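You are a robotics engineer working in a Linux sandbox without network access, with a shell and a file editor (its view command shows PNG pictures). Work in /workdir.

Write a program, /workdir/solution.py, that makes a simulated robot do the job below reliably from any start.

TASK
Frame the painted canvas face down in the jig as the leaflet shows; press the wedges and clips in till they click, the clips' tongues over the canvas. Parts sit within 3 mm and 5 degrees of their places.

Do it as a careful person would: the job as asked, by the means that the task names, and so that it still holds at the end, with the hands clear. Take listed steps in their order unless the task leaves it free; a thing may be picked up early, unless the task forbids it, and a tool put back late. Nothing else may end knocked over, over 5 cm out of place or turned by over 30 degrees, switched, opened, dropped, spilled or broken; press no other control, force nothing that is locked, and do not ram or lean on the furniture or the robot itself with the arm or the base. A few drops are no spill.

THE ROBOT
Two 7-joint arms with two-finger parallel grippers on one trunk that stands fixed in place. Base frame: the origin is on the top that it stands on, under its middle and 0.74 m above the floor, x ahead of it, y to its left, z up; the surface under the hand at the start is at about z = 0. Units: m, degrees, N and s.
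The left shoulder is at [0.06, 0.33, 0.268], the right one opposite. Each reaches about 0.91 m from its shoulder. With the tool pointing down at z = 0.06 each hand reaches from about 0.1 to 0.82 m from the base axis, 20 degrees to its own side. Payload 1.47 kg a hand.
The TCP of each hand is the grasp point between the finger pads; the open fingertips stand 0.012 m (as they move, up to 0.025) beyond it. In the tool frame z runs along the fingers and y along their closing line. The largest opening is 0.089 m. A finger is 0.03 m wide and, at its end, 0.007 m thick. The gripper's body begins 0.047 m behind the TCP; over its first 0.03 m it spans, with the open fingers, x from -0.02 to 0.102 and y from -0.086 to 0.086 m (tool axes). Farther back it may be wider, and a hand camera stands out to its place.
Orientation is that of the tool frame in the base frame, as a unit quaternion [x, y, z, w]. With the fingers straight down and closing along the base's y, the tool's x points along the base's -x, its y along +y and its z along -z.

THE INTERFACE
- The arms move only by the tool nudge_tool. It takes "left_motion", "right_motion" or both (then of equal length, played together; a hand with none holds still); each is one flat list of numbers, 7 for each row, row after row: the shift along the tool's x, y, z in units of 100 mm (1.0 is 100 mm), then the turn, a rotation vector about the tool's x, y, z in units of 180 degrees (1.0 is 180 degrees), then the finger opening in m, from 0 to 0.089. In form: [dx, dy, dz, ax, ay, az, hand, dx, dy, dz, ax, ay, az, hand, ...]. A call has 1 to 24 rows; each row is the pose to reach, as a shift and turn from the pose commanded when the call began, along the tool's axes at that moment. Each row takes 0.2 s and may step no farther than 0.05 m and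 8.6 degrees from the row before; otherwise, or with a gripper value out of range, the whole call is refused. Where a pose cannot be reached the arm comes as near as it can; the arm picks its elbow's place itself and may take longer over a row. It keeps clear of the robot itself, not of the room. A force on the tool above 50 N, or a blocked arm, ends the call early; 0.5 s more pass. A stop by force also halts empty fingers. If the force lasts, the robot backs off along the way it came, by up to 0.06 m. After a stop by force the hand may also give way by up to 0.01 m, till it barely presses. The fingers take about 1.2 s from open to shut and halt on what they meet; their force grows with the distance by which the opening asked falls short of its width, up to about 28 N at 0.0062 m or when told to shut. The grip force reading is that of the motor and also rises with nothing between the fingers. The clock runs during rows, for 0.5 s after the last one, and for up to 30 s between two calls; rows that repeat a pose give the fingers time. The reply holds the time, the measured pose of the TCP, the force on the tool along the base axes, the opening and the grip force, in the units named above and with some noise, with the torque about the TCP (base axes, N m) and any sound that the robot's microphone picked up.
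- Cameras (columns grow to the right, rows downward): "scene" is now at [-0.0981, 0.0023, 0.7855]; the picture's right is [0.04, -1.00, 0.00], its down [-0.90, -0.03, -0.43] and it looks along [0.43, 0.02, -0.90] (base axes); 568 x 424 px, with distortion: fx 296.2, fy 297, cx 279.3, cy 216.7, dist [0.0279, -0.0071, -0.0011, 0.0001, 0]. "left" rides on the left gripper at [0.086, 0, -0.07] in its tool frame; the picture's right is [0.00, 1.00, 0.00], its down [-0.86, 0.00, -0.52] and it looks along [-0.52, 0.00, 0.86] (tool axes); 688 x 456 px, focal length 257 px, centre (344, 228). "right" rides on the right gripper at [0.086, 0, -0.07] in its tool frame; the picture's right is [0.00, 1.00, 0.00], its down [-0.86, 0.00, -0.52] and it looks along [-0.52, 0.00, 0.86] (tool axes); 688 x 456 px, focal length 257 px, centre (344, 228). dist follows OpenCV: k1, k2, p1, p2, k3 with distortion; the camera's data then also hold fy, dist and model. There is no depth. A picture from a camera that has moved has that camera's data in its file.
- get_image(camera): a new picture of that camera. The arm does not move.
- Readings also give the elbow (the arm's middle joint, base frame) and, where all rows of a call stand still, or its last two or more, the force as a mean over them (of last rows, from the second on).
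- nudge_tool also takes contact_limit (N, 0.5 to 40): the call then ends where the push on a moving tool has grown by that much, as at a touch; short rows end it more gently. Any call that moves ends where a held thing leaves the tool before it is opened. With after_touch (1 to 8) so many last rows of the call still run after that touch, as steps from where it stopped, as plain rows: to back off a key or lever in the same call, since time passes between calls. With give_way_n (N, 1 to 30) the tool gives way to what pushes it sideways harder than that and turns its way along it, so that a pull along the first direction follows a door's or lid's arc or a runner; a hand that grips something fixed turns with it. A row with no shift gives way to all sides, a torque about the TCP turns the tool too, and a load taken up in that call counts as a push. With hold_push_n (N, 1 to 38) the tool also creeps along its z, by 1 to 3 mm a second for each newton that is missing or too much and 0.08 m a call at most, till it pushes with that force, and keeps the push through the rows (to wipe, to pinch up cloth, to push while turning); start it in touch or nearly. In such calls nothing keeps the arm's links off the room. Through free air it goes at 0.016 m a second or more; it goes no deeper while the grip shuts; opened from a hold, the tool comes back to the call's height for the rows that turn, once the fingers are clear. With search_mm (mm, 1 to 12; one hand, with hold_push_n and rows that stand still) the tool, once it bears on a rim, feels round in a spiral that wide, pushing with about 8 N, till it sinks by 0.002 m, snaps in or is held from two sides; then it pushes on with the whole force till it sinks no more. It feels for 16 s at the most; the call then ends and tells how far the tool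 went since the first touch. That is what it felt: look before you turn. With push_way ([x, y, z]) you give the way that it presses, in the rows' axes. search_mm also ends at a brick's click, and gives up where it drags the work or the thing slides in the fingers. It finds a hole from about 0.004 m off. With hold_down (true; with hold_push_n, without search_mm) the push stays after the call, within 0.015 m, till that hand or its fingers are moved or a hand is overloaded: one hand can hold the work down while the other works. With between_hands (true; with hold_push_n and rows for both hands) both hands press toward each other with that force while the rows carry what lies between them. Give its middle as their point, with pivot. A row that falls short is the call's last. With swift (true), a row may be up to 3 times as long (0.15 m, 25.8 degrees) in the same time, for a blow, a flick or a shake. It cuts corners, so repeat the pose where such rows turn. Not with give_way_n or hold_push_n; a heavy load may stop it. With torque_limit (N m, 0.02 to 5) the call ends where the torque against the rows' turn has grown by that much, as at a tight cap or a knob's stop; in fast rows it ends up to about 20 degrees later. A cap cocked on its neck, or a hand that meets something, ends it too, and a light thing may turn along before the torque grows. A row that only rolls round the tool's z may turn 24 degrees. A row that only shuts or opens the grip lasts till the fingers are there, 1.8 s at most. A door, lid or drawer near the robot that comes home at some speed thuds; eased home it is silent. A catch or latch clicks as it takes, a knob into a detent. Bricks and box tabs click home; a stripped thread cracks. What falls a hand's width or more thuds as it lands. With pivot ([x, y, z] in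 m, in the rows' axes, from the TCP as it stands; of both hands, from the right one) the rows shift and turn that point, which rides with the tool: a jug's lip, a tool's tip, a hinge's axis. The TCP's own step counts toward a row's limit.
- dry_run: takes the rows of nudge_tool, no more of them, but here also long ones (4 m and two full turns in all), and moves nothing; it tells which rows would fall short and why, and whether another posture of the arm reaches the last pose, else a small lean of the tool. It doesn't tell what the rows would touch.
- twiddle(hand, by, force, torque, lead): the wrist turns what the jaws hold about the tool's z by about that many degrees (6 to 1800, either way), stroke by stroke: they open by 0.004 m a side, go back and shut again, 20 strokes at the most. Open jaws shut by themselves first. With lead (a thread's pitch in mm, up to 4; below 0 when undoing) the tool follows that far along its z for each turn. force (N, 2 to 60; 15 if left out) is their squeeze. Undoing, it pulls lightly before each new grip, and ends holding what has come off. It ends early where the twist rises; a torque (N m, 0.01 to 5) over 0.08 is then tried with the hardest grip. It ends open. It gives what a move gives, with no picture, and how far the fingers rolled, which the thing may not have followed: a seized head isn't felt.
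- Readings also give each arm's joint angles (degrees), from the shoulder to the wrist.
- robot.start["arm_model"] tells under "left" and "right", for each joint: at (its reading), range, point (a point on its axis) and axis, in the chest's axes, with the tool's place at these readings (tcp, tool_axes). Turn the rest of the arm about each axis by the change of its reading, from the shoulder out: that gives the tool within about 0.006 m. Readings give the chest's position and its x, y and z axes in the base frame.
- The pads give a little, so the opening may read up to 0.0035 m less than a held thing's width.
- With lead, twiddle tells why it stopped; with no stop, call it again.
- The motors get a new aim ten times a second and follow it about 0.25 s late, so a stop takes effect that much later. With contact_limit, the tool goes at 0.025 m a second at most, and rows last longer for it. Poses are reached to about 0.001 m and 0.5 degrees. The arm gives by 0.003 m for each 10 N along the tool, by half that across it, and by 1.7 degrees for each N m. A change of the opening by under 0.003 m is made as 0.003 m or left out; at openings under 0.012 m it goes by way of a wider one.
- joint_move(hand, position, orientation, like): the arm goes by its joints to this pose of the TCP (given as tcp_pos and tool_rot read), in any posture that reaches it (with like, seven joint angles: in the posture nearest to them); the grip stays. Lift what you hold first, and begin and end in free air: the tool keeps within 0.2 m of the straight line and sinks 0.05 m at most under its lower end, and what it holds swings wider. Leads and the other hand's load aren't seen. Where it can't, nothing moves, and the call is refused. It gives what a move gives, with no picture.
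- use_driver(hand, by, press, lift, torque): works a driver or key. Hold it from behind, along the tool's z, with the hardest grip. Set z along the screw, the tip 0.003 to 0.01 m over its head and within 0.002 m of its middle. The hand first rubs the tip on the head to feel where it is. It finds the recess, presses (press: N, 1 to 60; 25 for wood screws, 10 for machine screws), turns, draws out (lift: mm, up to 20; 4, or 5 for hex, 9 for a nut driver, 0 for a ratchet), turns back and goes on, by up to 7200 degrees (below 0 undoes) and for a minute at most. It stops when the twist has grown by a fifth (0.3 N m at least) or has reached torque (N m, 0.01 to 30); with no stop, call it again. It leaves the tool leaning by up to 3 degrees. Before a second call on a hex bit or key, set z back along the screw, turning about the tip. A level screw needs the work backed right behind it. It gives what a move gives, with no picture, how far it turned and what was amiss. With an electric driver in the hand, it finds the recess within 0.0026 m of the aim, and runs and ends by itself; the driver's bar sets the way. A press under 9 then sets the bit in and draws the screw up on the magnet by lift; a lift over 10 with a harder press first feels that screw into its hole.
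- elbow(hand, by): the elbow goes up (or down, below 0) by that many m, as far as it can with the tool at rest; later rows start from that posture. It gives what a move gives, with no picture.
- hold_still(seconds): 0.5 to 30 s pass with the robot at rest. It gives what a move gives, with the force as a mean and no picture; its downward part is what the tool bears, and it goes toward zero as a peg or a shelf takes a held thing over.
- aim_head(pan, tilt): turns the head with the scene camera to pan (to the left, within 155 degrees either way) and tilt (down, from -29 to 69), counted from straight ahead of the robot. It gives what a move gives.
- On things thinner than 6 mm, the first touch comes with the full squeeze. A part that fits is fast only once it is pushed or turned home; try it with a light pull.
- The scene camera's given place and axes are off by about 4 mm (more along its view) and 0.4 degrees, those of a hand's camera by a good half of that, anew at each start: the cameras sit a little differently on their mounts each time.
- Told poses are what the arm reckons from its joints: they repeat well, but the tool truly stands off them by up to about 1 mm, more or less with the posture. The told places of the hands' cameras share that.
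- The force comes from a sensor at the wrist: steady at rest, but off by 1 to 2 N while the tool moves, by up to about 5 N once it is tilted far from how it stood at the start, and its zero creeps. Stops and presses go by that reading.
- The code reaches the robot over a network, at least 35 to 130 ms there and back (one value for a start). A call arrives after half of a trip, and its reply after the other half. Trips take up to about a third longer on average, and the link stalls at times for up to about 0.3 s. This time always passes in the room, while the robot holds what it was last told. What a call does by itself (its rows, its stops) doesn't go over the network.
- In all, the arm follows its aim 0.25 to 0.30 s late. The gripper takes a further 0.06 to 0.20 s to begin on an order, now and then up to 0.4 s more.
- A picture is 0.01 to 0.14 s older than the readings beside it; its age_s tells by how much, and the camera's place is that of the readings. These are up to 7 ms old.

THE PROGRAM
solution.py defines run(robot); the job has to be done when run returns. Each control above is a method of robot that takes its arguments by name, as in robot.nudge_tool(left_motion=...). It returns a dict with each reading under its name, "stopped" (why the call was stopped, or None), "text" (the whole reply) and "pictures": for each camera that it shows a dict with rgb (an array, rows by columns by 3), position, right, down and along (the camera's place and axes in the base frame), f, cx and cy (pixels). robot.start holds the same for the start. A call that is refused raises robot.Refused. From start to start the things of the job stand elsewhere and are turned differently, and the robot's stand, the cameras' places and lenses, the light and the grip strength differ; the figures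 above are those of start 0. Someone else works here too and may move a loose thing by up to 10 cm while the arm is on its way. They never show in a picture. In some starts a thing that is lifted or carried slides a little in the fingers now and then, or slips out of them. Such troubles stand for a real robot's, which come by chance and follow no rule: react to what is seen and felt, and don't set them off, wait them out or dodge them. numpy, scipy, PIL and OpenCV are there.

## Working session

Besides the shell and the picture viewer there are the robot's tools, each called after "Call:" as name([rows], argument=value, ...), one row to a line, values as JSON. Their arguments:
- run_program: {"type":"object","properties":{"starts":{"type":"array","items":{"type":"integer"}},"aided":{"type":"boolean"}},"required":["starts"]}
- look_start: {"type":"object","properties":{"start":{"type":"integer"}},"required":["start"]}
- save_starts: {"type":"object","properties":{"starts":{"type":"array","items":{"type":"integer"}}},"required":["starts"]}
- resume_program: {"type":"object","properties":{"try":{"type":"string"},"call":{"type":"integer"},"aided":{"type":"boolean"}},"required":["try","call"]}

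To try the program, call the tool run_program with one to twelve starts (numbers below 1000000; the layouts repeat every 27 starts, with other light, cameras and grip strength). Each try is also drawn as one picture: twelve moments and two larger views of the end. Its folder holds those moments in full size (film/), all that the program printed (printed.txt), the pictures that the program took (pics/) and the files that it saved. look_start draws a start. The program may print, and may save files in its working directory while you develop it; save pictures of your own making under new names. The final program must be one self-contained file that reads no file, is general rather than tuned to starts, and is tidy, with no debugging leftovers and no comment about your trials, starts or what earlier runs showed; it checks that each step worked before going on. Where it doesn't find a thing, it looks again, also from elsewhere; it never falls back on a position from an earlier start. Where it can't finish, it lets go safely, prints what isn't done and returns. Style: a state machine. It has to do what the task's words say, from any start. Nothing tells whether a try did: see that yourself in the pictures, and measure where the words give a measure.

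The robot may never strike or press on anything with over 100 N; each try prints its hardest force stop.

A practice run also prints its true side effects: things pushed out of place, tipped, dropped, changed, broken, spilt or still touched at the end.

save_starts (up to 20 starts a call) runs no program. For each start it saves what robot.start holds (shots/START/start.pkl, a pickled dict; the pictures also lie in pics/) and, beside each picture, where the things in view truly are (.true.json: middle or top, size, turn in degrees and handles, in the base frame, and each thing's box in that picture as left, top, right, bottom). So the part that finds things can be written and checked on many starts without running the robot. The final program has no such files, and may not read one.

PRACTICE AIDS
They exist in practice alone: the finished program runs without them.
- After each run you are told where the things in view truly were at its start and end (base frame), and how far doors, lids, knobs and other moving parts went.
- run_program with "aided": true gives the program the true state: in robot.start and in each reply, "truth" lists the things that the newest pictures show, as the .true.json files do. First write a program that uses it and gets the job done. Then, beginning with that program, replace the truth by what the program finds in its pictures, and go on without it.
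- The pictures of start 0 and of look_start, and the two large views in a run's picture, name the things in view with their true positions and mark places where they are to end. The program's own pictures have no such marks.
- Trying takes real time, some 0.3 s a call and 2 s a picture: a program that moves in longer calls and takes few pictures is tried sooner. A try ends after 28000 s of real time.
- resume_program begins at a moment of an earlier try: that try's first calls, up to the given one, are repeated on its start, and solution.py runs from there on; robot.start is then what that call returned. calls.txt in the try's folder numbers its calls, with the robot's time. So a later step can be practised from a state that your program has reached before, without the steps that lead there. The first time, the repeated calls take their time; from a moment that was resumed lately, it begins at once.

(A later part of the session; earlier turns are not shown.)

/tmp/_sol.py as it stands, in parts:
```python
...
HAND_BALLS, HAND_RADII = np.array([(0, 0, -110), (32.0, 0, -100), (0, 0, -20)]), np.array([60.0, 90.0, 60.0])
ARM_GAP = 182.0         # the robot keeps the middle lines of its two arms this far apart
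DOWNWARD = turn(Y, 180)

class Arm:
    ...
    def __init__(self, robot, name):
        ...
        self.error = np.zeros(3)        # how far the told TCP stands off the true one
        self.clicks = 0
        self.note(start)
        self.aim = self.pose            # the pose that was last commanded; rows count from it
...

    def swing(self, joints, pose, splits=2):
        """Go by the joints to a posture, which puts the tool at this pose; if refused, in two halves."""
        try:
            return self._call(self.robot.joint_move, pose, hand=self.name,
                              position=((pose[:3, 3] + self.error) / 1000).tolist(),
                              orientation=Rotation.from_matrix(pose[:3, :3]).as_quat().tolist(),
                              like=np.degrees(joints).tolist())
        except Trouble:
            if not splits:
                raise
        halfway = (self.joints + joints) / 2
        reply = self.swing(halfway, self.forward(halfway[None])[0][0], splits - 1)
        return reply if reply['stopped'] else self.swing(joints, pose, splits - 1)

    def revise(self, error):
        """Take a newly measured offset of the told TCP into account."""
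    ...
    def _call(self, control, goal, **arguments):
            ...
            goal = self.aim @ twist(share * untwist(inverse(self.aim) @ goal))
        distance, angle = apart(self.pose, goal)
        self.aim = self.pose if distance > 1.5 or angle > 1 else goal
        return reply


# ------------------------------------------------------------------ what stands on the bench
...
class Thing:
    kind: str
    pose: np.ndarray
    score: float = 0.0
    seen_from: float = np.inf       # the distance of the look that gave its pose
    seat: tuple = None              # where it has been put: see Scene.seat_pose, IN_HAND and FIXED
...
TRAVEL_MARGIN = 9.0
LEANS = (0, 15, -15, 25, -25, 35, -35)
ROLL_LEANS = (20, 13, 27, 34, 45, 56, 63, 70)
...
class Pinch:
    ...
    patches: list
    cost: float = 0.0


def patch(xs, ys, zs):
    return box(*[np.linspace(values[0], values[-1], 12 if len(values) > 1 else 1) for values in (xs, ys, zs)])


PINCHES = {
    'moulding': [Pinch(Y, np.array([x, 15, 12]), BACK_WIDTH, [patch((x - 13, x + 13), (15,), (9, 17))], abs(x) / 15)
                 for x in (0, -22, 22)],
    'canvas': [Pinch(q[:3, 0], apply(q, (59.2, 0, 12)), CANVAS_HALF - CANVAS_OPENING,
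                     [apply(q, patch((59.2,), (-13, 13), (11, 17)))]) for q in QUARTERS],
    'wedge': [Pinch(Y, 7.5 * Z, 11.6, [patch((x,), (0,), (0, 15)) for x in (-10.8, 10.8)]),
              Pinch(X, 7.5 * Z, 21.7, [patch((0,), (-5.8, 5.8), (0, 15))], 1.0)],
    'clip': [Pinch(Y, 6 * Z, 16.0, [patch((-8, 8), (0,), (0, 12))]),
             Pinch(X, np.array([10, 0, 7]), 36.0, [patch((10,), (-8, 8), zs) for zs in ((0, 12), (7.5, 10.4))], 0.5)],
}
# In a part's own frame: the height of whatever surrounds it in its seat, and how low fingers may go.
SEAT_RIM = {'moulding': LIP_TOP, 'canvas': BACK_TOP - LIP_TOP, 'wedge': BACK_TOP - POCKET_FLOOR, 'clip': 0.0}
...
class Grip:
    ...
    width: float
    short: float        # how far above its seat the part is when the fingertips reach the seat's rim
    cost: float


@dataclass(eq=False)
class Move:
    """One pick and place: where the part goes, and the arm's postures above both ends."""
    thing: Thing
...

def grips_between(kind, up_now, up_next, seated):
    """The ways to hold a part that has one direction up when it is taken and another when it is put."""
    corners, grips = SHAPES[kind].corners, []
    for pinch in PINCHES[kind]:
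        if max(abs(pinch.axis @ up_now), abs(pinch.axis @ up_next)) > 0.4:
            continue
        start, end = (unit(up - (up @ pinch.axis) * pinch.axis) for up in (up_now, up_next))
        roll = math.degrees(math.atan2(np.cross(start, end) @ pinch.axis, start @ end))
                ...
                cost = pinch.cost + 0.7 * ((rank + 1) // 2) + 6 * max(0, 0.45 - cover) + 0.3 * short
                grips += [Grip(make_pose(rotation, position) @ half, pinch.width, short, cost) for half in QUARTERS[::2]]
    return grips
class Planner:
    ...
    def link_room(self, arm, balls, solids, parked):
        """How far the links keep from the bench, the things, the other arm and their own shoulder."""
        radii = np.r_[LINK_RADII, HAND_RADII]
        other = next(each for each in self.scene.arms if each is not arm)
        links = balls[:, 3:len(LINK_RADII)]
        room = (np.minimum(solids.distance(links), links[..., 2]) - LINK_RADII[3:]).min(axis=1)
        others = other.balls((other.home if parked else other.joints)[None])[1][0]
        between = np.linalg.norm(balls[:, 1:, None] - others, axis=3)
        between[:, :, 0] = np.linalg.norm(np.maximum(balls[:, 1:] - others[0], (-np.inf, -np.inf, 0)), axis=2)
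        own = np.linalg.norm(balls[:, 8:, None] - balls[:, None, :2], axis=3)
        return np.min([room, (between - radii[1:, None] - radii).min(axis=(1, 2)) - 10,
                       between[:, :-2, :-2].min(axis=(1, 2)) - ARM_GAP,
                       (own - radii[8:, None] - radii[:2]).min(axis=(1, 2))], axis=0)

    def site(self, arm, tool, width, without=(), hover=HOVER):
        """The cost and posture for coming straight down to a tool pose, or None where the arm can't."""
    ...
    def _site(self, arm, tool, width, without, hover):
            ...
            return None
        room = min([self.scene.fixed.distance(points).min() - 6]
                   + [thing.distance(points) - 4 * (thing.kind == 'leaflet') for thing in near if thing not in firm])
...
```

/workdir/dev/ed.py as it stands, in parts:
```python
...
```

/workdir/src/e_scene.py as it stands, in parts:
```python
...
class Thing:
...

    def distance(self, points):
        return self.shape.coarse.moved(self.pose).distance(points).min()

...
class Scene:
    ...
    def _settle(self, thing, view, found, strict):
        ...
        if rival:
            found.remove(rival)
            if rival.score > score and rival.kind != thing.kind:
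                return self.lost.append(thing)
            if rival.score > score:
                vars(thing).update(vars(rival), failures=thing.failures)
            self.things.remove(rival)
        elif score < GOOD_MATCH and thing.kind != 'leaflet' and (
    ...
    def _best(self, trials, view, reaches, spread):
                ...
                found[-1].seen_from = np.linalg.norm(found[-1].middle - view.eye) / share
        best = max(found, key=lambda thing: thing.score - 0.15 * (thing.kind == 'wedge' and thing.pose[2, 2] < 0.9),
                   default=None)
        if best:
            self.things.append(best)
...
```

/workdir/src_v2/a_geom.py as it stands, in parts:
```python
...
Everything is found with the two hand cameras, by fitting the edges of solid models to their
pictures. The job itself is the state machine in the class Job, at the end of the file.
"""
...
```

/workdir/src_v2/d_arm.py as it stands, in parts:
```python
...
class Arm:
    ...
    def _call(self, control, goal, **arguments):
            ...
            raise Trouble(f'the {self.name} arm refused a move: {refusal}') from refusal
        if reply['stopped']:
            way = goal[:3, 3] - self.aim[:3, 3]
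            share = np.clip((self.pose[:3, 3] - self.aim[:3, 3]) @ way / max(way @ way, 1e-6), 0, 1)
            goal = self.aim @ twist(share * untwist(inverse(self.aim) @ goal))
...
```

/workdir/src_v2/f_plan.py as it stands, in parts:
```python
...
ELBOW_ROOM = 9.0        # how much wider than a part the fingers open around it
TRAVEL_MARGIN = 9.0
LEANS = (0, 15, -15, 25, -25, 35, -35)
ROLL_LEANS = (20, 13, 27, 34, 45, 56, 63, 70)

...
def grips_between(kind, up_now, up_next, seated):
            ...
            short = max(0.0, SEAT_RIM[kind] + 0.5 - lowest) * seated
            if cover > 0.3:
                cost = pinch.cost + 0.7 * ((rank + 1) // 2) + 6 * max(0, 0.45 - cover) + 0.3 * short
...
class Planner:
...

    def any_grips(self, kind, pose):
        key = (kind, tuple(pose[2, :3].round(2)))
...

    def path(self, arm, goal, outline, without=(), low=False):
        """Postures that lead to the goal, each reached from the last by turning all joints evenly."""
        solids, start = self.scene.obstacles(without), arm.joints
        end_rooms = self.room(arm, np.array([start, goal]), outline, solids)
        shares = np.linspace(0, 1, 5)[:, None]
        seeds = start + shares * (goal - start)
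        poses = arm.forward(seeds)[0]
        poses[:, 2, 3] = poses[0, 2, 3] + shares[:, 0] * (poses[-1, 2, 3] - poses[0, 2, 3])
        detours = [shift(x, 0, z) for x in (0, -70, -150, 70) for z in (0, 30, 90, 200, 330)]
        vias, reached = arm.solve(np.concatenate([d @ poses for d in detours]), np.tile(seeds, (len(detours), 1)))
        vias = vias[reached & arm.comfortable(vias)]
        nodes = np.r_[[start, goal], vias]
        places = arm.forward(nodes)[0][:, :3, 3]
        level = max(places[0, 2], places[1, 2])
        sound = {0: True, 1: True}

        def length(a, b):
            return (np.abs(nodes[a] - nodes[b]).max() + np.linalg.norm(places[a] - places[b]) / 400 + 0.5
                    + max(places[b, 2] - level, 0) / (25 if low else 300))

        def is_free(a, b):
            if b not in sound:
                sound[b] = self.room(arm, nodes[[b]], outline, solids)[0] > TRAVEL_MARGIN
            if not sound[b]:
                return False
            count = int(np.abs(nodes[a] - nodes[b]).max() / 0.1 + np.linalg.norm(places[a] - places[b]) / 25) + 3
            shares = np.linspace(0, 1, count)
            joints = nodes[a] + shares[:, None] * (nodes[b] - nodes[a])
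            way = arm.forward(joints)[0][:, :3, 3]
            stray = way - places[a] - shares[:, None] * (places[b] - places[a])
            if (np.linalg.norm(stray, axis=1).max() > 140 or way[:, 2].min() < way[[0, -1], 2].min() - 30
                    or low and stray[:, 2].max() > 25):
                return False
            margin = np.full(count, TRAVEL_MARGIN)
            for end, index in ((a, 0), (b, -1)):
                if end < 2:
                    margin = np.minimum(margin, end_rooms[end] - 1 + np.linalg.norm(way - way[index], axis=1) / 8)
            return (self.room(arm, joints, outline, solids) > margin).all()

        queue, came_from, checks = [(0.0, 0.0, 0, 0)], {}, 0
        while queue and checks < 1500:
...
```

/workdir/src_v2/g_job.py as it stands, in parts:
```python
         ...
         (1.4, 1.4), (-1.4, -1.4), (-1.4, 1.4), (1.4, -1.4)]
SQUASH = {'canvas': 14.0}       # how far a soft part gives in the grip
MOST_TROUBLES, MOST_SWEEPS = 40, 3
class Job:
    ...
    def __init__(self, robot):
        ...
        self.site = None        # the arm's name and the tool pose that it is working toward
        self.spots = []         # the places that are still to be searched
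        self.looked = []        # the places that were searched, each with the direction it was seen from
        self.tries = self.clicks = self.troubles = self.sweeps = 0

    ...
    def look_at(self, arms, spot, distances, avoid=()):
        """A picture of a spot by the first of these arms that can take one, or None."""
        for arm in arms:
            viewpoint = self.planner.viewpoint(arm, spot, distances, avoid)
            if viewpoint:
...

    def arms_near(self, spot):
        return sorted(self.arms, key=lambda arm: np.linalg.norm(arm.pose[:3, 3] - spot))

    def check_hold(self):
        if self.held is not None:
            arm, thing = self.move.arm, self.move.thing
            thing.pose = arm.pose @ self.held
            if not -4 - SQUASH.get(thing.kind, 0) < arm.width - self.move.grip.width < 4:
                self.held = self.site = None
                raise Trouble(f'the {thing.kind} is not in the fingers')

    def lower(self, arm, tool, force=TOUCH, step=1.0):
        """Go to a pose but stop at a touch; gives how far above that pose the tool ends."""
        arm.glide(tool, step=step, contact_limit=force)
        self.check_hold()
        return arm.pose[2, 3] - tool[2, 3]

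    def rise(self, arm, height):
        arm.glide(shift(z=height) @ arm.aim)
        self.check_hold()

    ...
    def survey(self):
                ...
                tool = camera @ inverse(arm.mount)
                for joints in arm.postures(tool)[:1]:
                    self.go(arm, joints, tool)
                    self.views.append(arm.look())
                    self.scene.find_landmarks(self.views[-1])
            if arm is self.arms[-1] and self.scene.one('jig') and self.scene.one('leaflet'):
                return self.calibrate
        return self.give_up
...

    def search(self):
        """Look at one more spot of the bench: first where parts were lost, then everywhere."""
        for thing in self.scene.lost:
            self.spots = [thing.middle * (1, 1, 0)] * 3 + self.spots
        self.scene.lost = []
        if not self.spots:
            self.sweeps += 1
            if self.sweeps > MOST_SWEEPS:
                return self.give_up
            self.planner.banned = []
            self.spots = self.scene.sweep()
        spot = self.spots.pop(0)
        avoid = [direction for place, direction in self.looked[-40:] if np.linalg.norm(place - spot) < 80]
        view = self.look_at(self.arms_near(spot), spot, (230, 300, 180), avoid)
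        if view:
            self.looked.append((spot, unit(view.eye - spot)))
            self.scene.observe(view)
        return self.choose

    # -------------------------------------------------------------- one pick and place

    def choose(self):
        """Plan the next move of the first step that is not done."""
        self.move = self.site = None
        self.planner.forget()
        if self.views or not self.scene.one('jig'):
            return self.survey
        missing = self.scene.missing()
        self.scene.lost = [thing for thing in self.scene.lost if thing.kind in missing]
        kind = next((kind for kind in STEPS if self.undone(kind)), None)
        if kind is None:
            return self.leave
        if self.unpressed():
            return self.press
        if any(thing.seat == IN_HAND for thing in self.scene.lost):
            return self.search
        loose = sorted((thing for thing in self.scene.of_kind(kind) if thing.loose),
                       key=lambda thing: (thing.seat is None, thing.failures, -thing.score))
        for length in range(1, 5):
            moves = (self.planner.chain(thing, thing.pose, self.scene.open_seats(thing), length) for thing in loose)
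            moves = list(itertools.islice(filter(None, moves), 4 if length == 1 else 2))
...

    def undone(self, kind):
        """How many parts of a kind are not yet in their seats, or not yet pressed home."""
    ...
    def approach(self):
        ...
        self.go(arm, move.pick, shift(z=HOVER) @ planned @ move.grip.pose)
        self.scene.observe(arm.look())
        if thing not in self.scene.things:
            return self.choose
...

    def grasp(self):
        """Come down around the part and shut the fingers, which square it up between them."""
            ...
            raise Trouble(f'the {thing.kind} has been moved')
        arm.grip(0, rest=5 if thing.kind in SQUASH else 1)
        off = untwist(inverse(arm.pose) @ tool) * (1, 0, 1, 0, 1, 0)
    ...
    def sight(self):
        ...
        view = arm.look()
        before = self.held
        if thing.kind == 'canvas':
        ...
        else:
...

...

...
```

```bash
cd /workdir; cp -r src src_v3; cd dev; python3 - <<'P'
from ed import *
# ---- arm
between('d_arm','    def swing(','    def revise(','''    def swing(self, joints, pose, splits=2):
        """Go by the joints to a posture, which puts the tool at this pose; if refused, in shorter stages."""
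        with contextlib.suppress(Trouble):
            return self._call(self.robot.joint_move, pose, hand=self.name,
                              position=((pose[:3, 3] + self.error) / 1000).tolist(),
                              orientation=Rotation.from_matrix(pose[:3, :3]).as_quat().tolist(),
                              like=np.degrees(joints).tolist())
        if not splits:
            return self.glide(pose, contact_limit=10.0)
        halfway = (self.joints + joints) / 2
        reply = self.swing(halfway, self.forward(halfway[None])[0][0], splits - 1)
        return reply if reply['stopped'] else self.swing(joints, pose, splits - 1)

''')
sub('d_arm','''        distance, angle = apart(self.pose, goal)
        self.aim = self.pose if distance > 1.5 or angle > 1 else goal
        return reply
''','''        distance, angle = apart(self.pose, goal)
        self.aim = self.pose if distance > 1.5 or angle > 1 else goal
        self.fell_short = not reply['stopped'] and (distance > 3 or angle > 3)
        return reply
''')
sub('d_arm','        self.clicks = 0\n','        self.clicks, self.fell_short = 0, False\n')
sub('d_arm','''ARM_GAP = 182.0         # the robot keeps the middle lines of its two arms this far apart
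''','''RADII = np.r_[LINK_RADII, HAND_RADII]
# How far the balls of one arm stay from those of the other; the robot itself insists on about this much.
ARM_GAPS = RADII[:, None] + RADII + 10
ARM_GAPS[:-2, :-2] = np.maximum(ARM_GAPS[:-2, :-2], 182)
ARM_GAPS[-3:, 0] = HAND_RADII + 135
''')
# ---- planner
between('f_plan','        radii = np.r_[LINK_RADII, HAND_RADII]','    def site(','''        other = next(each for each in self.scene.arms if each is not arm)
        links = balls[:, 3:len(LINK_RADII)]
        room = (np.minimum(solids.distance(links), links[..., 2]) - LINK_RADII[3:]).min(axis=1)
        others = other.balls((other.home if parked else other.joints)[None])[1][0]
        between = np.linalg.norm(balls[:, 1:, None] - others, axis=3) - ARM_GAPS[1:]
        own = np.linalg.norm(balls[:, 8:, None] - balls[:, None, :2], axis=3) - RADII[8:, None] - RADII[:2]
        return np.min([room, between.min(axis=(1, 2)), own.min(axis=(1, 2))], axis=0)

''')
sub('f_plan','''room = min([self.scene.fixed.distance(points).min() - 6]''','''room = min([self.scene.fixed.distance(apply(tool, hand_points(WIDEST, 8)) + hover * box((0,), (0,), (0, 1))[:, None]).min() - 3]''')
sub('f_plan','LEANS = (0, 15, -15, 25, -25, 35, -35)','LEANS = (0, 15, -15, 25, -25, 35, -35, 50, -50)')
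sub('f_plan','''    cost: float = 0.0


def patch''','''    cost: float = 0.0
    give: float = 0.0       # by how much the part may squash or turn narrower between the pads
    rough: bool = False     # whether it serves only to move the part to another spot of the mat


def patch''')
between('f_plan',"PINCHES = {","# In a part's own frame: the height",'''PINCHES = {
    'moulding': [Pinch(Y, np.array([x, 15, 12]), BACK_WIDTH, [patch((x - 13, x + 13), (15,), (9, 17))],
                       abs(x) / 15, rough=abs(x) > 30) for x in (0, -22, 22, -48, 48)],
    'canvas': [Pinch(q[:3, 0], apply(q, (59.2, 0, 12)), CANVAS_HALF - CANVAS_OPENING,
                     [apply(q, patch((59.2,), (-13, 13), (11, 17)))], give=14.0) for q in QUARTERS],
    'wedge': [Pinch(Y, 7.5 * Z, 11.6, [patch((x,), (0,), (0, 15)) for x in (-10.8, 10.8)]),
              Pinch(X, 7.5 * Z, 21.7, [patch((0,), (-5.8, 5.8), (0, 15))], 1.0)],
    'clip': [Pinch(Y, 6 * Z, 16.0, [patch((-8, 8), (0,), (0, 12))]),
             Pinch(X, np.array([10, 0, 7]), 36.0, [patch((10,), (-8, 8), zs) for zs in ((0, 12), (7.5, 10.4))], 0.5)],
}
''')
sub('f_plan','''    pose: np.ndarray
    width: float
    short: float ''','''    pose: np.ndarray
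    pinch: Pinch
    short: float ''')
sub('f_plan','''reach the seat's rim
    cost: float
''','''reach the seat's rim
    cost: float

    @property
    def width(self):
        return self.pinch.width
''')
sub('f_plan','''def grips_between(''','''def skew_pinches(kind, up):
    """Level pinches across a small part at any heading; the part may turn as the fingers shut."""
    shape = SHAPES[kind]
    for heading in range(0, 180, 20):
        axis = apply(align(Z, up) @ turn(Z, heading), X)
        extent = (shape.corners - shape.middle) @ axis
        centre = shape.middle + axis * (extent.max() + extent.min()) / 2
        yield Pinch(axis, centre, np.ptp(extent), [shape.skin[::9]], 9.0, np.ptp(extent) - 6, True)


def grips_between(''')
sub('f_plan','''    for pinch in PINCHES[kind]:
        if max(abs(pinch.axis @ up_now), abs(pinch.axis @ up_next)) > 0.4:
            continue
''','''    aside = not seated and up_now @ up_next > 0.9
    for pinch in PINCHES[kind] + list(skew_pinches(kind, up_now) if aside and kind in SMALL else ()):
        if max(abs(pinch.axis @ up_now), abs(pinch.axis @ up_next)) > 0.4 or pinch.rough and not aside:
            continue
''')
sub('f_plan','Grip(make_pose(rotation, position) @ half, pinch.width, short, cost)','Grip(make_pose(rotation, position) @ half, pinch, short, cost)')
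P
cat > p2.py <<'P'
# offline planner over all truth layouts, compact
from p1 import *
import multiprocessing as mp, io
def one(k):
    sc=layout(k);pl=Planner(sc);t0=time.time();out='%d %s'%(k,sc.missing() or '')
    park={a:a.joints for a in sc.arms};tmax=0
    for kind in ('moulding','wedge','canvas','clip'):
        for _ in range(20):
            loose=[t for t in sc.of_kind(kind) if not t.seat or t.seat[0]=='block']
            loose.sort(key=lambda t:t.seat is None)
            if not loose or (kind!='moulding' and len([t for t in sc.of_kind('moulding') if t.seat])<4): break
            t=time.time();pl.forget();m=None
            for n in (1,2,3,4):
                ms=list(itertools.islice(filter(None,(pl.chain(th,th.pose,sc.open_seats(th),n) for th in loose)),1))
                if ms: m=ms[0];break
            tmax=max(tmax,time.time()-t)
            if not m: out+=' STUCK %s %s'%(kind,[t.middle.round()[:2] for t in loose]);break
            a=m.arm;a.width=m.grip.width;note=''
            try:
                pl.path(a,m.pick,pl.outline(a));a.joints=m.pick
                pl.path(a,m.place,pl.outline(a,(m.thing.shape,inverse(m.grip.pose))),[m.thing],True)
            except Trouble as e: note=' NOPATH'
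            a.joints=park[a]
            lean=[round(math.degrees(math.acos(-(p@m.grip.pose)[2,2]))) for p in (m.thing.pose,m.target)]
            if note or m.seat is None or (m.cost>5 and m.seat[0]!='block') or m.cost>8:
                out+=' |%s%s n%d %s%s w%.0f l%d,%d%s c%.0f%s'%(kind[:2],tuple(map(int,m.thing.middle[:2])),n,a.name[0],m.seat[0][:2] if m.seat else 'mat',m.grip.width,*lean,' ROUGH'*m.grip.pinch.rough,m.cost,note)
            m.thing.pose,m.thing.seat=m.target,m.seat
    return out+' T%d/%d'%(tmax,time.time()-t0)
if __name__=='__main__':
    for o in mp.Pool(2).imap(one,map(int,sys.argv[1:])): print(o,flush=True)
P
cat S.py; timeout 560 python3 p2.py 1 4 5 9 11 13 15 16 17 18 19 20 21 22 23 24 25
```

```text
import build,linecache,pickle,time,sys
_s=build.source(); open('/tmp/_sol.py','w').write(_s)
exec(compile(_s,'/tmp/_sol.py','exec'))
from vw import bgr,sheet,crop
np.set_printoptions(precision=2,suppress=True,linewidth=170)
1  |we(192, 263) n1 lwe w22 l50,50 c7 T4/33
4  |we(126, 263) n1 lwe w22 l35,35 c8 |we(85, 35) n2 lmat w12 l15,15 c9 T8/44
5 ['wedge'] |we(207, 380) n1 lwe w22 l35,35 c7 |cl(468, 6) n3 rmat w36 l0,0 c11 |cl(207, 292) n3 lmat w36 l50,50 c14 T7/45
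9  |we(217, 273) n1 lwe w22 l50,50 c7 |we(65, -63) n2 rmat w21 l15,15 ROUGH c18 |cl(82, 182) n2 lbl w36 l63,27 c9 |cl(90, 67) n3 rmat w36 l15,15 c13 T12/54
11  |cl(459, 39) n3 rmat w36 l0,0 c11 T5/35
13 ['clip', 'wedge'] |cl(261, 429) n3 lmat w36 l15,15 c10 |cl(328, 456) n3 lmat w36 l0,0 c9 |cl(403, 453) n3 lmat w36 l0,0 c9 T4/36
15 ['clip'] |mo(273, -472) n1 rmo w30 l15,15 c7 |we(444, -5) n1 lwe w22 l25,25 c6 |cl(90, 163) n3 lmat w21 l25,25 ROUGH c20 |cl(162, 59) n3 lmat w36 l0,0 c11 T5/36
16  |we(254, 516) n1 lwe w22 l25,25 c5 |cl(419, 438) n3 lmat w36 l0,0 c10 T5/33
17  |cl(259, 259) n3 rmat w36 l0,0 c12 |cl(465, 24) n3 rmat w36 l0,0 c12 T5/40
18  |cl(133, 232) n3 lmat w36 l35,35 c17 T4/30
19 ['clip'] STUCK moulding [array([  88., -211.])] T1/7
20 ['moulding'] T0/2
21 ['clip', 'wedge'] |cl(252, 412) n3 lmat w36 l15,15 c11 T6/24
22  |we(145, 449) n1 lwe w22 l25,25 c7 |cl(484, 454) n3 lmat w36 l35,35 c13 T5/30
23  |we(163, 351) n2 lmat w24 l35,35 ROUGH c19 |cl(616, 238) n3 lmat w36 l0,0 c10 |cl(96, 130) n3 lmat w36 l15,15 c15 T8/56
24  |we(67, 88) n1 rwe w22 l50,50 c7 |cl(593, 172) n3 lmat w36 l15,15 c11 |cl(60, 162) n3 lmat w36 l25,25 c12 T5/49multiprocessing.pool.RemoteTraceback: 
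"""
Traceback (most recent call last):
  File "/workdir/dev/p2.py", line 5, in one
    sc=layout(k);pl=Planner(sc);t0=time.time();out='%d %s'%(k,sc.missing() or '')
  File "/workdir/dev/p1.py", line 8, in layout
    b=sc.one('block').pose[:3,3];sc.things.append(Thing('jig',shift(b[0]-45,b[1]-420),1))
      ^^^^^^^^^^^^^^^^^^^^
AttributeError: 'NoneType' object has no attribute 'pose'
"""

The above exception was the direct cause of the following exception:

Traceback (most recent call last):
  File "/workdir/dev/p2.py", line 30, in <module>
    for o in mp.Pool(2).imap(one,map(int,sys.argv[1:])): print(o,flush=True)
             ~~~~~~~~~~~~~~~^^^^^^^^^^^^^^^^^^^^^^^^^^^
AttributeError: 'NoneType' object has no attribute 'pose'
```

```bash
cd /workdir/dev; cat > t32.py <<'P'
from p1 import *
sc=layout(19);pl=Planner(sc)
th=min(sc.of_kind('moulding'),key=lambda t:t.middle[0]);print(th.pose[:3],[a.base for a in sc.arms])
print([(t.kind,t.middle.round()) for t in sc.things if np.linalg.norm(t.middle-th.middle)<230])
for g in pl.any_grips('moulding',th.pose):
    tool=th.pose@g.pose
    if tool[2,0]<-0.05: continue
    r=[]
    for arm in sc.arms:
        fx=sc.fixed.distance(apply(tool, hand_points(WIDEST, 8)) + HOVER * box((0,), (0,), (0, 1))[:, None]).min()
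        fx2=sc.fixed.distance(apply(tool, hand_points(g.width+9, 8)) + HOVER * box((0,), (0,), (0, 1))[:, None]).min()
        low=arm.postures(tool)
        lr=pl.link_room(arm,arm.balls(low)[1],sc.solids([th]),True).max() if len(low) else -999
        r+=[fx,fx2,lr,1.*bool(pl.site(arm,tool,g.width,[th]))]
    if max(r[2],r[6])>-30: print(g.pinch.centre[0],tool[:3,2],np.round(r))
P
python3 t32.py; ls /workdir/shots/19/pics
```

```text
[[   0.96    0.29    0.     82.59]
 [  -0.29    0.96    0.   -228.69]
 [   0.      0.      1.      0.  ]] [array([ 59.9, 330. ,   0. ]), array([  59.9, -330. ,    0. ])]
[('moulding', array([  88., -211.,    9.]))]
-48 [ 0.4  -0.12 -0.91] [  5.   5. -36.   0.   5.   5.  -3.   0.]
000_left.json
000_left.png
000_left.true.json
000_right.json
000_right.png
000_right.true.json
000_scene.json
000_scene.png
000_scene.true.json
```

View /workdir/shots/19/pics/000_scene.png

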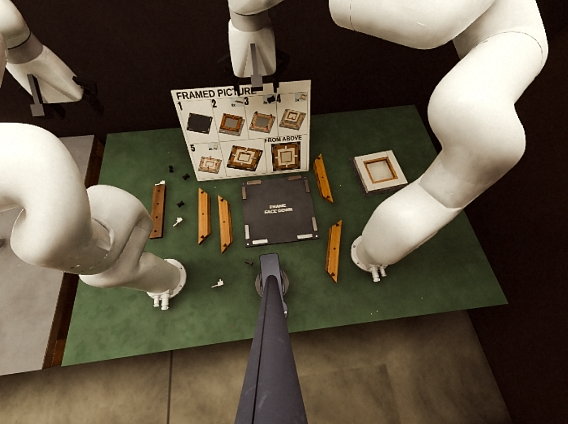

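```bash
cd /workdir/dev; cat > t32.py <<'P'
from p1 import *
sc=layout(19);pl=Planner(sc)
th=min(sc.of_kind('moulding'),key=lambda t:t.middle[0])
PINCHES['moulding']=[Pinch(Y, np.array([x, 15, 12]), BACK_WIDTH, [patch((x - 13, x + 13), (15,), (9, 17))],abs(x) / 15) for x in (0,22,48,62)]
for g in pl.any_grips('moulding',th.pose):
    tool=th.pose@g.pose
    if tool[2,0]<-0.05 or tool[0,2]>0.1: continue
    r=[]
    for arm in sc.arms:
        fx=sc.fixed.distance(apply(tool, hand_points(WIDEST, 8)) + HOVER * box((0,), (0,), (0, 1))[:, None]).min()
        low=arm.postures(tool)
        lr=pl.link_room(arm,arm.balls(low)[1],sc.solids([th]),True).max() if len(low) else -999
        r+=[fx,lr,1.*bool(pl.site(arm,tool,g.width,[th]))]
    print(g.pinch.centre[0],tool[:3,2],tool[:3,0],np.round(r))
print(sc.one('jig').middle,sc.one('leaflet').middle)
P
python3 t32.py; sed -n 1,40p /workdir/src/t_y.py
```

```text
0 [ 0.  0. -1.] [-0.96  0.29  0.  ] [ -19.  -63.    0.  -19. -999.    0.]
0 [ 0.  0. -1.] [ 0.96 -0.29  0.  ] [ -19.  -63.    0.  -19. -999.    0.]
0 [-0.25  0.08 -0.97] [-0.92  0.28  0.26] [ -20.  -51.    0.  -20. -999.    0.]
0 [-0.4   0.12 -0.91] [-0.87  0.26  0.42] [ -17.  -51.    0.  -17. -999.    0.]
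22 [ 0.  0. -1.] [-0.96  0.29  0.  ] [ -19.  -62.    0.  -19. -999.    0.]
22 [ 0.  0. -1.] [ 0.96 -0.29  0.  ] [ -19.  -62.    0.  -19. -999.    0.]
22 [-0.25  0.08 -0.97] [-0.92  0.28  0.26] [ -15.  -51.    0.  -15. -999.    0.]
22 [-0.4   0.12 -0.91] [-0.87  0.26  0.42] [  -9.  -48.    0.   -9. -999.    0.]
48 [ 0.  0. -1.] [-0.96  0.29  0.  ] [ -11.  -57.    0.  -11. -999.    0.]
48 [ 0.  0. -1.] [ 0.96 -0.29  0.  ] [ -11.  -57.    0.  -11. -999.    0.]
48 [-0.25  0.08 -0.97] [-0.92  0.28  0.26] [  -4.  -47.    0.   -4. -999.    0.]
48 [-0.4   0.12 -0.91] [-0.87  0.26  0.42] [   5.  -42.    0.    5. -999.    0.]
62 [ 0.  0. -1.] [-0.96  0.29  0.  ] [  -7.  -51.    0.   -7. -999.    0.]
62 [ 0.  0. -1.] [ 0.96 -0.29  0.  ] [  -7.  -51.    0.   -7. -999.    0.]
62 [-0.25  0.08 -0.97] [-0.92  0.28  0.26] [   4.  -43.    0.    4. -999.    0.]
62 [-0.4   0.12 -0.91] [-0.87  0.26  0.42] [  5. -37.   0.   5.  -5.   0.]
[255.   -50.     9.55] [481.    23.35 132.  ]
def run(robot):
    np.set_printoptions(precision=1,suppress=True)
    arms={n:Arm(robot,n) for n in ('left','right')};why=set()
    F=lambda a,q: a.forward(q[None])[0][0]
    def dry(arm,*Ps):
        rows=[]
        for P in Ps:
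            d=untwist(inverse(arm.pose)@P);rows+=np.r_[d[:3]/100,d[3:]/np.pi,0.03].tolist()
        r=robot.dry_run(**{arm.name+'_motion':rows})
        t=' '.join(l for l in r['text'].split('\n') if not l.startswith(('left_','right_','chest','head','t:')))
        if 'every row' not in t: why.add(t[:330])
        return 'every row' in t
    L,R=arms['left'],arms['right']
    for name,arm,other,c,azs in (('other',R,L,L.base,(-30,-70)),('own',L,R,L.base,(0,-60)),('post',R,L,np.zeros(3),(0,50))):
        other.swing(other.home,F(other,other.home))
        for az in azs:
          for roll in (0,90,180):
            out=[]
            for lean,z in ((0,35),(25,35),(45,35),(65,35),(0,200)):
                def P(d,z=z): return shift(c[0],c[1],z)@turn(Z,az)@shift(d)@turn(Y,lean)@DOWNWARD@turn(Z,180+roll)
                if lean==0 and z==35:
                    js=arm.postures(P(260,330))
                    if not len(js): out.append('noik');break
                    try: arm.swing(js[0],P(260,330))
                    except Trouble: out.append('ref');break
                lo,hi=40,260
                if not dry(arm,P(260)): out.append('-');continue
                while hi-lo>6:
                    m=(lo+hi)/2
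                    if dry(arm,P(260),P(m)): hi=m
                    else: lo=m
                out.append(round(hi))
            print(name,az,roll,out)
    for w in list(why)[:5]: print(w)
```

```bash
cd /workdir/dev; python3 - <<'P'
from ed import *
sub('f_plan','for x in (0, -22, 22, -48, 48)]','for x in (0, -22, 22, -42, 42, -60, 60)]')
sub('f_plan','if cover > 0.3:','if cover > (0.15 if pinch.rough else 0.3):')
P
sed -i '/^PINCHES/d' t32.py; python3 t32.py | grep -v '^0 \|^22\|^-'; python3 p2.py 19
```

```text
42 [ 0.  0. -1.] [-0.96  0.29  0.  ] [ -15.  -58.    0.  -15. -999.    0.]
42 [ 0.  0. -1.] [ 0.96 -0.29  0.  ] [ -15.  -58.    0.  -15. -999.    0.]
42 [-0.25  0.08 -0.97] [-0.92  0.28  0.26] [  -6.  -48.    0.   -6. -999.    0.]
42 [-0.4   0.12 -0.91] [-0.87  0.26  0.42] [   2.  -44.    0.    2. -999.    0.]
42 [-0.55  0.17 -0.82] [-0.78  0.24  0.57] [  4. -35.   0.   4.   8.   0.]
42 [-0.73  0.22 -0.64] [-0.61  0.19  0.77] [  6. -15.   0.   6.  35.   1.]
60 [ 0.  0. -1.] [-0.96  0.29  0.  ] [  -7.  -52.    0.   -7. -999.    0.]
60 [ 0.  0. -1.] [ 0.96 -0.29  0.  ] [  -7.  -52.    0.   -7. -999.    0.]
60 [-0.25  0.08 -0.97] [-0.92  0.28  0.26] [   4.  -44.    0.    4. -999.    0.]
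60 [-0.4   0.12 -0.91] [-0.87  0.26  0.42] [  4. -38.   0.   4.  -7.   0.]
60 [-0.55  0.17 -0.82] [-0.78  0.24  0.57] [  5. -27.   0.   5.  23.   0.]
60 [-0.73  0.22 -0.64] [-0.61  0.19  0.77] [  12.   -6.    0.   12. -999.    0.]
[255.   -50.     9.55] [481.    23.35 132.  ]
19 ['clip'] |mo(88, -211) n2 rmat w30 l50,50 ROUGH c15 |we(78, 67) n2 rmat w12 l15,15 c7 |cl(25, 170) n3 lmat w36 l15,15 c14 NOPATH |cl(250, 302) n3 rmat w36 l0,0 c11 T2/29
```

```bash
cd /workdir/dev; cat > t33.py <<'P'
from p1 import *
sc=layout(19);pl=Planner(sc)
for i,t in enumerate(sc.of_kind('moulding')): t.seat=('moulding',i);t.pose=sc.seat_pose(t.seat)
for i,t in enumerate(sc.of_kind('wedge')): t.seat=('wedge',i);t.pose=sc.seat_pose(t.seat)
th=min(sc.of_kind('clip'),key=lambda t:t.middle[0])
for n in (1,2,3):
    m=pl.chain(th,th.pose,sc.open_seats(th),n)
    if m: break
a=m.arm;a.width=m.grip.width+9
print(a.name,np.degrees(a.joints).round(),np.degrees(m.pick).round(),np.degrees(m.place).round(),(th.pose@m.grip.pose)[:3],m.target[:3,3])
print('rooms',pl.room(a,np.array([m.pick,m.place]),pl.outline(a),sc.solids()))
try: print(np.degrees(pl.path(a,m.pick,pl.outline(a))).round())
except Trouble as e: print('1',e)
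a.joints=m.pick
try: print(np.degrees(pl.path(a,m.place,pl.outline(a,(m.thing.shape,inverse(m.grip.pose))),[m.thing],True)).round())
except Trouble as e: print('2',e)
P
python3 t33.py
```

```text
left [-50. -20.   0. 120.   0.  80.  -0.] [ 58. -59.  60. 171.  43.  73. 132.] [ 49. -17.   0. 163. -25.  38. 114.] [[  0.46   0.88   0.12  23.69]
 [  0.85  -0.48   0.23 167.6 ]
 [  0.26   0.    -0.97  28.54]] [288.49 134.34   8.  ]
rooms [ 9.79 38.14]
1 no clear path for the left arm
2 no clear path for the left arm
```

```bash
cd /workdir/dev; cat >> t33.py <<'P'
P=a.forward(m.pick[None])[0][0]
for d in [(0,0,30),(0,0,90),(70,0,0),(70,0,30),(70,0,90),(140,0,30),(140,0,90),(0,-50,0),(40,-40,30),(80,-80,60)]:
    q,ok=a.solve(shift(*d)@P[None],m.pick[None])
    js=m.pick+np.linspace(0,1,6)[:,None]*(q[0]-m.pick)
    print(d,ok,a.comfortable(q),np.degrees(q[0]).round(),pl.room(a,js,pl.outline(a),sc.solids()))
print(np.degrees(a.limits).T)
js=m.pick+np.linspace(0,1,11)[:,None]*(m.place-m.pick);print(pl.room(a,js,pl.outline(a),sc.solids()))
P
python3 t33.py | tail -13
```

```text
(0, 0, 30) [ True] [ True] [ 51. -72.  60. 168.  45.  87. 125.] [ 9.79 10.09 10.22  9.83  7.45  5.16]
(0, 0, 90) [False] [ True] [ 44. -78.  60. 161.  43.  96. 119.] [ 9.79  9.6   6.18  3.38  1.07 -0.92]
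(70, 0, 0) [ True] [ True] [ 42. -61.  60. 173.  42.  70. 115.] [9.79 4.54 2.9  2.89 2.7  7.88]
(70, 0, 30) [ True] [ True] [ 35. -75.  60. 170.  44.  84. 107.] [9.79 4.89 3.91 3.83 3.54 5.64]
(70, 0, 90) [False] [ True] [ 27. -81.  60. 163.  42.  93. 101.] [ 9.79  7.23  9.06 12.34 13.03 12.66]
(140, 0, 30) [ True] [ True] [ 18. -68.  60. 169.  41.  74.  93.] [ 9.79  8.47 12.89 24.81 28.46 32.57]
(140, 0, 90) [False] [False] [ -20. -123.   60.  157.   57.  125.   55.] [ 9.79 13.41 13.93  5.58 -1.08 -0.34]
(0, -50, 0) [ True] [ True] [ 50. -40.  60. 164.  34.  60. 137.] [  9.79   4.08  -5.82 -15.85 -25.99 -36.21]
(40, -40, 30) [ True] [ True] [ 39. -58.  60. 164.  39.  74. 120.] [ 9.79  5.27 -2.23 -5.08 -7.29 -8.82]
(80, -80, 60) [ True] [ True] [ 25. -53.  60. 155.  33.  73. 114.] [  9.79  -3.95 -13.42 -19.44 -10.89 -26.09]
[[-175. -116. -175.   -3. -175.  -95. -175.]
 [ 175.  118.  175.  181.  175.  178.  175.]]
[ 9.79  4.87  6.51 10.35 19.49 23.42 26.64 29.88 41.6  39.98 38.14]
```

```bash
cd /workdir/dev; python3 - <<'P'
from ed import *
between('f_plan','    def path(self, arm, goal',None,'''    def path(self, arm, goal, outline, without=(), low=False):
        """Postures that lead to the goal, each reached from the last by turning all joints evenly."""
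        shares = np.linspace(0, 1, 5)[:, None]
        seeds = arm.joints + shares * (goal - arm.joints)
        poses = arm.forward(seeds)[0]
        poses[:, 2, 3] = poses[0, 2, 3] + shares[:, 0] * (poses[-1, 2, 3] - poses[0, 2, 3])
        detours = [shift(x, 0, z) for x in (0, -70, -150, 70, 150) for z in (0, 30, 90, 200, 330)]
        vias, reached = arm.solve(np.concatenate([d @ poses for d in detours]), np.tile(seeds, (len(detours), 1)))
        nodes = np.r_[[arm.joints, goal], vias[reached & arm.comfortable(vias)]]
        solids = self.scene.obstacles(without)
        for margin in (TRAVEL_MARGIN, TRAVEL_MARGIN / 3):
            route = self._route(arm, nodes, lambda joints: self.room(arm, joints, outline, solids), margin, low)
            if route:
                return nodes[route]
        raise Trouble(f'no clear path for the {arm.name} arm')

    @staticmethod
    def _route(arm, nodes, room, margin, low):
        """The shortest way from the first posture to the second by way of the others, or None."""
        places, rooms = arm.forward(nodes)[0][:, :3, 3], {}
        level = max(places[0, 2], places[1, 2])

        def room_at(node):
            if node not in rooms:
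                rooms[node] = room(nodes[[node]])[0]
            return rooms[node]

        def length(a, b):
            return (np.abs(nodes[a] - nodes[b]).max() + np.linalg.norm(places[a] - places[b]) / 400 + 0.5
                    + max(places[b, 2] - level, 0) / (25 if low else 300))

        def is_free(a, b):
            if b > 1 and room_at(b) < margin:
                return False
            count = int(np.abs(nodes[a] - nodes[b]).max() / 0.1 + np.linalg.norm(places[a] - places[b]) / 25) + 3
            shares = np.linspace(0, 1, count)[:, None]
            joints = nodes[a] + shares * (nodes[b] - nodes[a])
            way = arm.forward(joints)[0][:, :3, 3]
            stray = way - places[a] - shares * (places[b] - places[a])
            if (np.linalg.norm(stray, axis=1).max() > 140 or way[:, 2].min() < way[[0, -1], 2].min() - 30
                    or low and stray[:, 2].max() > 25):
                return False
            # Next to an end that is itself in a tight place, less room will do.
            needs = [room_at(end) - 1 + np.linalg.norm(way - places[end], axis=1) / 8 for end in (a, b)]
            return (room(joints) > np.minimum(margin, np.min(needs, axis=0))).all()

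        queue, came_from, checks = [(0.0, 0.0, 0, 0)], {}, 0
        while queue and checks < 1500:
            _, cost, node, before = heapq.heappop(queue)
            checks += node not in came_from
            if node in came_from or node and not is_free(before, node):
                continue
            came_from[node] = before
            if node == 1:
                route = [1]
                while came_from[route[-1]]:
                    route.append(came_from[route[-1]])
                return route[::-1]
            for other in set(range(1, len(nodes))) - set(came_from):
                total = cost + length(node, other)
                heapq.heappush(queue, (total + (length(other, 1) if other > 1 else 0), total, other, node))
        return None

''')
sub('f_plan','''room = min([self.scene.fixed.distance(apply(tool, hand_points(WIDEST, 8)) + hover * box((0,), (0,), (0, 1))[:, None]).min() - 3]''',
'''gaping = apply(tool, GAPING_HAND) + np.array([0, hover])[:, None, None] * Z
        room = min([self.scene.fixed.distance(gaping).min() - 3]''')
sub('f_plan','''TRAVEL_MARGIN = 9.0
''','''TRAVEL_MARGIN = 9.0
GAPING_HAND = hand_points(WIDEST, 8)    # the robot keeps this clear of itself, whatever the opening
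''')
# ---- scene
sub('e_scene','''    def distance(self, points):
        return self.shape''','''    @property
    def merit(self):
        """Its score, less for a toppled wedge, which the shadow of an upright one can resemble."""
        return self.score - 0.15 * (self.kind == 'wedge' and self.pose[2, 2] < 0.9)

    def distance(self, points):
        return self.shape''')
sub('e_scene','''        best = max(found, key=lambda thing: thing.score - 0.15 * (thing.kind == 'wedge' and thing.pose[2, 2] < 0.9),
                   default=None)
''','''        best = max(found, key=lambda thing: thing.merit, default=None)
''')
sub('e_scene','''            found.remove(rival)
            if rival.score > score and rival.kind != thing.kind:
                return self.lost.append(thing)
            if rival.score > score:
''','''            found.remove(rival)
            better = rival.merit > thing.merit - thing.score + score or score < GOOD_MATCH - 0.1
            if better and rival.kind != thing.kind:
                return self.lost.append(thing)
            if better:
''')
# ---- job
between('g_job','SQUASH =','class Job','''MOST_TROUBLES, MOST_SWEEPS, MOST_PLANS = 60, 3, 400


''')
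sub('g_job','''        self.spots = []         # the places that are still to be searched
''','''        self.leads = []         # lost parts, each once for every look that is still due at its last place
        self.spots = []         # the places of the bench that are still to be searched
''')
sub('g_job','self.tries = self.clicks = self.troubles = self.sweeps = 0','self.tries = self.clicks = self.troubles = self.sweeps = self.plans = 0')
sub('g_job','''            if reply['stopped']:
                raise Trouble(f'the {arm.name} arm was stopped: {reply["stopped"]}')
''','''            if reply['stopped'] or arm.fell_short:
                raise Trouble(f'the {arm.name} arm did not get through: {reply["stopped"] or "it fell short"}')
''')
between('g_job','    def check_hold(self):','    def rise(self','''    def check_hold(self):
        if self.held is not None:
            arm, thing, pinch = self.move.arm, self.move.thing, self.move.grip.pinch
            thing.pose = arm.pose @ self.held
            if not -4 - pinch.give < arm.width - pinch.width < 4 or 'left the tool' in (arm.reply['stopped'] or ''):
                self.held = self.site = None
                raise Trouble(f'the {thing.kind} is not in the fingers')

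    def lower(self, arm, tool, force=TOUCH, step=1.0):
        """Go to a pose but stop at a touch; gives how far above that pose the tool ends."""
        arm.glide(tool, step=step, contact_limit=force)
        self.check_hold()
        if arm.fell_short:
            raise Trouble(f'the {arm.name} arm fell short')
        return arm.pose[2, 3] - tool[2, 3]

''')
sub('g_job','''                for joints in arm.postures(tool)[:1]:
                    self.go(arm, joints, tool)
                    self.views.append(arm.look())
                    self.scene.find_landmarks(self.views[-1])
''','''                for joints in arm.postures(tool)[:1]:
                    with contextlib.suppress(Trouble):
                        self.go(arm, joints, tool)
                        self.views.append(arm.look())
                        self.scene.find_landmarks(self.views[-1])
''')
between('g_job','        for arm in arms:\n            viewpoint =','    def arms_near','''        for arm in arms * 2:
            viewpoint = self.planner.viewpoint(arm, spot, distances, avoid)
            if viewpoint:
                with contextlib.suppress(Trouble):
                    self.go(arm, *viewpoint)
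                    return arm.look()
                self.planner.banned.append((arm.name, viewpoint[1]))
        return None

''')
between('g_job','    def search(self):','    def undone(','''    def search(self):
        """Look at one more spot: first where parts were lost, then all over the bench."""
        if self.leads:
            lost = self.leads.pop(0)
            spot, sought = lost.middle * (1, 1, 0), lost.kind if lost.seat else None
        else:
            if not self.spots:
                self.sweeps += 1
                if self.sweeps > MOST_SWEEPS:
                    return self.give_up
                self.planner.banned, self.spots = [], self.scene.sweep()
            spot, sought = self.spots.pop(0), self.step() if self.sweeps > 1 else None
        avoid = [direction for place, direction in self.looked[-40:] if np.linalg.norm(place - spot) < 80]
        view = self.look_at(self.arms_near(spot), spot, (230, 300, 180), avoid)
        if view:
            self.looked.append((spot, unit(view.eye - spot)))
            self.scene.observe(view, sought=sought)
        return self.choose

    # -------------------------------------------------------------- one pick and place

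    def choose(self):
        """Plan the next move of the first step that is not done."""
        self.move = self.site = None
        self.plans += 1
        if self.plans > MOST_PLANS:
            return self.give_up
        if self.views or not self.scene.one('jig'):
            return self.survey
        self.planner.forget()
        self.leads = [thing for thing in self.scene.lost * 3 + self.leads if thing.kind in self.scene.missing()]
        self.scene.lost = []
        if self.unpressed():
            return self.press
        if not self.step():
            return self.inspect
        if not self.leads:
            self.move = self.planner.next_move(self.step())
        return self.approach if self.move else self.search

    def step(self):
        """The kind of part whose turn it is."""
        return next((kind for kind in STEPS if self.undone(kind)), None)

''')
between('g_job',"        self.scene.observe(arm.look())\n        if thing not in",'    def grasp(','''        self.scene.observe(arm.look(), wanted=thing)
        self.planner.forget()
        thing.pose = nearest_likeness(thing.kind, thing.pose, planned)
        distance, angle = apart(thing.pose, planned)
        if (thing in self.scene.things and distance < 10 and angle < 15
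                and self.planner.site(arm, thing.pose @ move.grip.pose, move.grip.width, [thing])):
            return self.grasp
        self.planner.banned.append(self.site)
        return self.choose

''')
sub('g_job',"rest=5 if thing.kind in SQUASH else 1","rest=5 if move.grip.pinch.give else 1")
sub('g_job','''        before = self.held
        if thing.kind == 'canvas':
''','''        before, support = self.held, 1.0
        if thing.kind == 'canvas':
''')
sub('g_job','''        else:
            self.held, support = fit_held(thing.shape, self.held, view)
''','''        elif not move.grip.pinch.rough:
            self.held, support = fit_held(thing.shape, self.held, view)
''')
sub('g_job','''        thing.pose = view.tool @ self.held
''','''        if support < 0.3:
            self.held = before
            if self.origin:
                raise Trouble(f'the {thing.kind} is not held as it should be')
        thing.pose = view.tool @ self.held
''')
sub('g_job','''        if self.tries == len(TRIES):
''','''        if self.tries == len(TRIES) or gap > ON_RIM[kind] + 4 and self.tries > 1:
''')
sub('g_job','''        thing.clicked = thing.framed and arm.clicks > self.clicks
''','''        thing.clicked, thing.perched = thing.framed and arm.clicks > self.clicks, thing.perched and not self.origin
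''')
between('g_job',"        if not arm.reply['stopped'] or gap > GONE_IN[thing.kind] + 0.5:",'    # -------------------------------------------------------------- when things','''        if not arm.reply['stopped']:
            self.scene.lose(thing)
            raise Trouble(f'the {thing.kind} is not in its seat')
        if gap > GONE_IN[thing.kind] + 0.5 or thing.failures > 4:
            thing.pose, thing.seat, thing.perched, thing.failures = shift(z=gap) @ thing.pose, None, True, 0
            raise Trouble(f'the {thing.kind} does not go home')
        for force in CLICK_PUSHES:
            if arm.clicks == clicks:
                arm.glide(arm.aim, rest=8, hold_push_n=force, push_way=(-arm.aim[2, :3]).tolist())
                print(force, round(arm.pose[2, 3] - tool[2, 3] + 1, 1), arm.force, arm.clicks - clicks)
        thing.clicked = arm.clicks > clicks or arm.pose[2, 3] < tool[2, 3] - 0.5
        self.rise(arm, HOVER + 12)
        if not thing.clicked:
            thing.failures += 2
            raise Trouble(f'the {thing.kind} did not click')
        return self.choose

    def inspect(self):
        """Look the finished frame over from several sides, till every part has been seen in its place."""
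        unseen, directions = [thing for thing in self.scene.things if thing.framed], []
        middle = self.scene.one('jig').middle
        for _ in range(4):
            view = self.look_at(self.arms_near(middle), middle, (220, 260), directions) if unseen else None
            if view:
                directions.append(unit(view.eye - middle))
                self.scene.locate(view)
                unseen = [thing for thing in unseen if not self.scene.sits(thing, view)]
        for thing in unseen:
            print(f'Not sure that {thing.kind} {thing.seat[1] + 1} sits in its place.')
        return self.leave

''')
sub('f_plan','''    def any_grips(''','''    def next_move(self, kind):
        """The handiest move that brings a loose part of this kind nearer to a seat, or None."""
        loose = sorted((thing for thing in self.scene.of_kind(kind) if thing.loose),
                       key=lambda thing: (thing.seat is None, thing.failures, -thing.score))
        for length in range(1, 5):
            moves = (self.chain(thing, thing.pose, self.scene.open_seats(thing), length) for thing in loose)
            moves = list(itertools.islice(filter(None, moves), 4 if length == 1 else 2))
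            if moves:
                return min(moves, key=lambda move: move.cost + 3 * move.thing.failures)
        return None

    def any_grips(''')
sub('g_job','''        self.held, thing.pose, thing.seat, thing.seen_from = None, move.target, move.seat, np.inf
''','''        self.held, thing.pose, thing.seat, thing.seen_from = None, move.target, move.seat, np.inf
        if thing.framed:
            self.spots, self.sweeps, thing.failures = [], 0, 0
''')
P
python3 p2.py 19 23; grep -n "leads\|lost" /workdir/src/t_log.py
```

```text
19 ['clip'] |mo(88, -211) n2 rmat w30 l50,50 ROUGH c15 |we(78, 67) n2 rmat w12 l15,15 c7 |cl(25, 170) n3 lmat w36 l15,15 c14 |cl(250, 302) n3 rmat w36 l0,0 c11 T4/77
23  |we(163, 351) n2 lmat w24 l35,35 ROUGH c19 |cl(616, 238) n3 lmat w36 l0,0 c10 |cl(96, 130) n3 lmat w36 l15,15 c15 T7/51
30:    return copy.deepcopy(dict(arms=arms, things=things, move=m, rest=rest, on_mat=job.scene.on_mat, lost=[dict(t.__dict__) for t in job.scene.lost], banned=job.planner.banned))
37:    job.scene.lost = [Thing(**t) for t in s.get('lost', [])]; job.planner.banned = s.get('banned', [])
```

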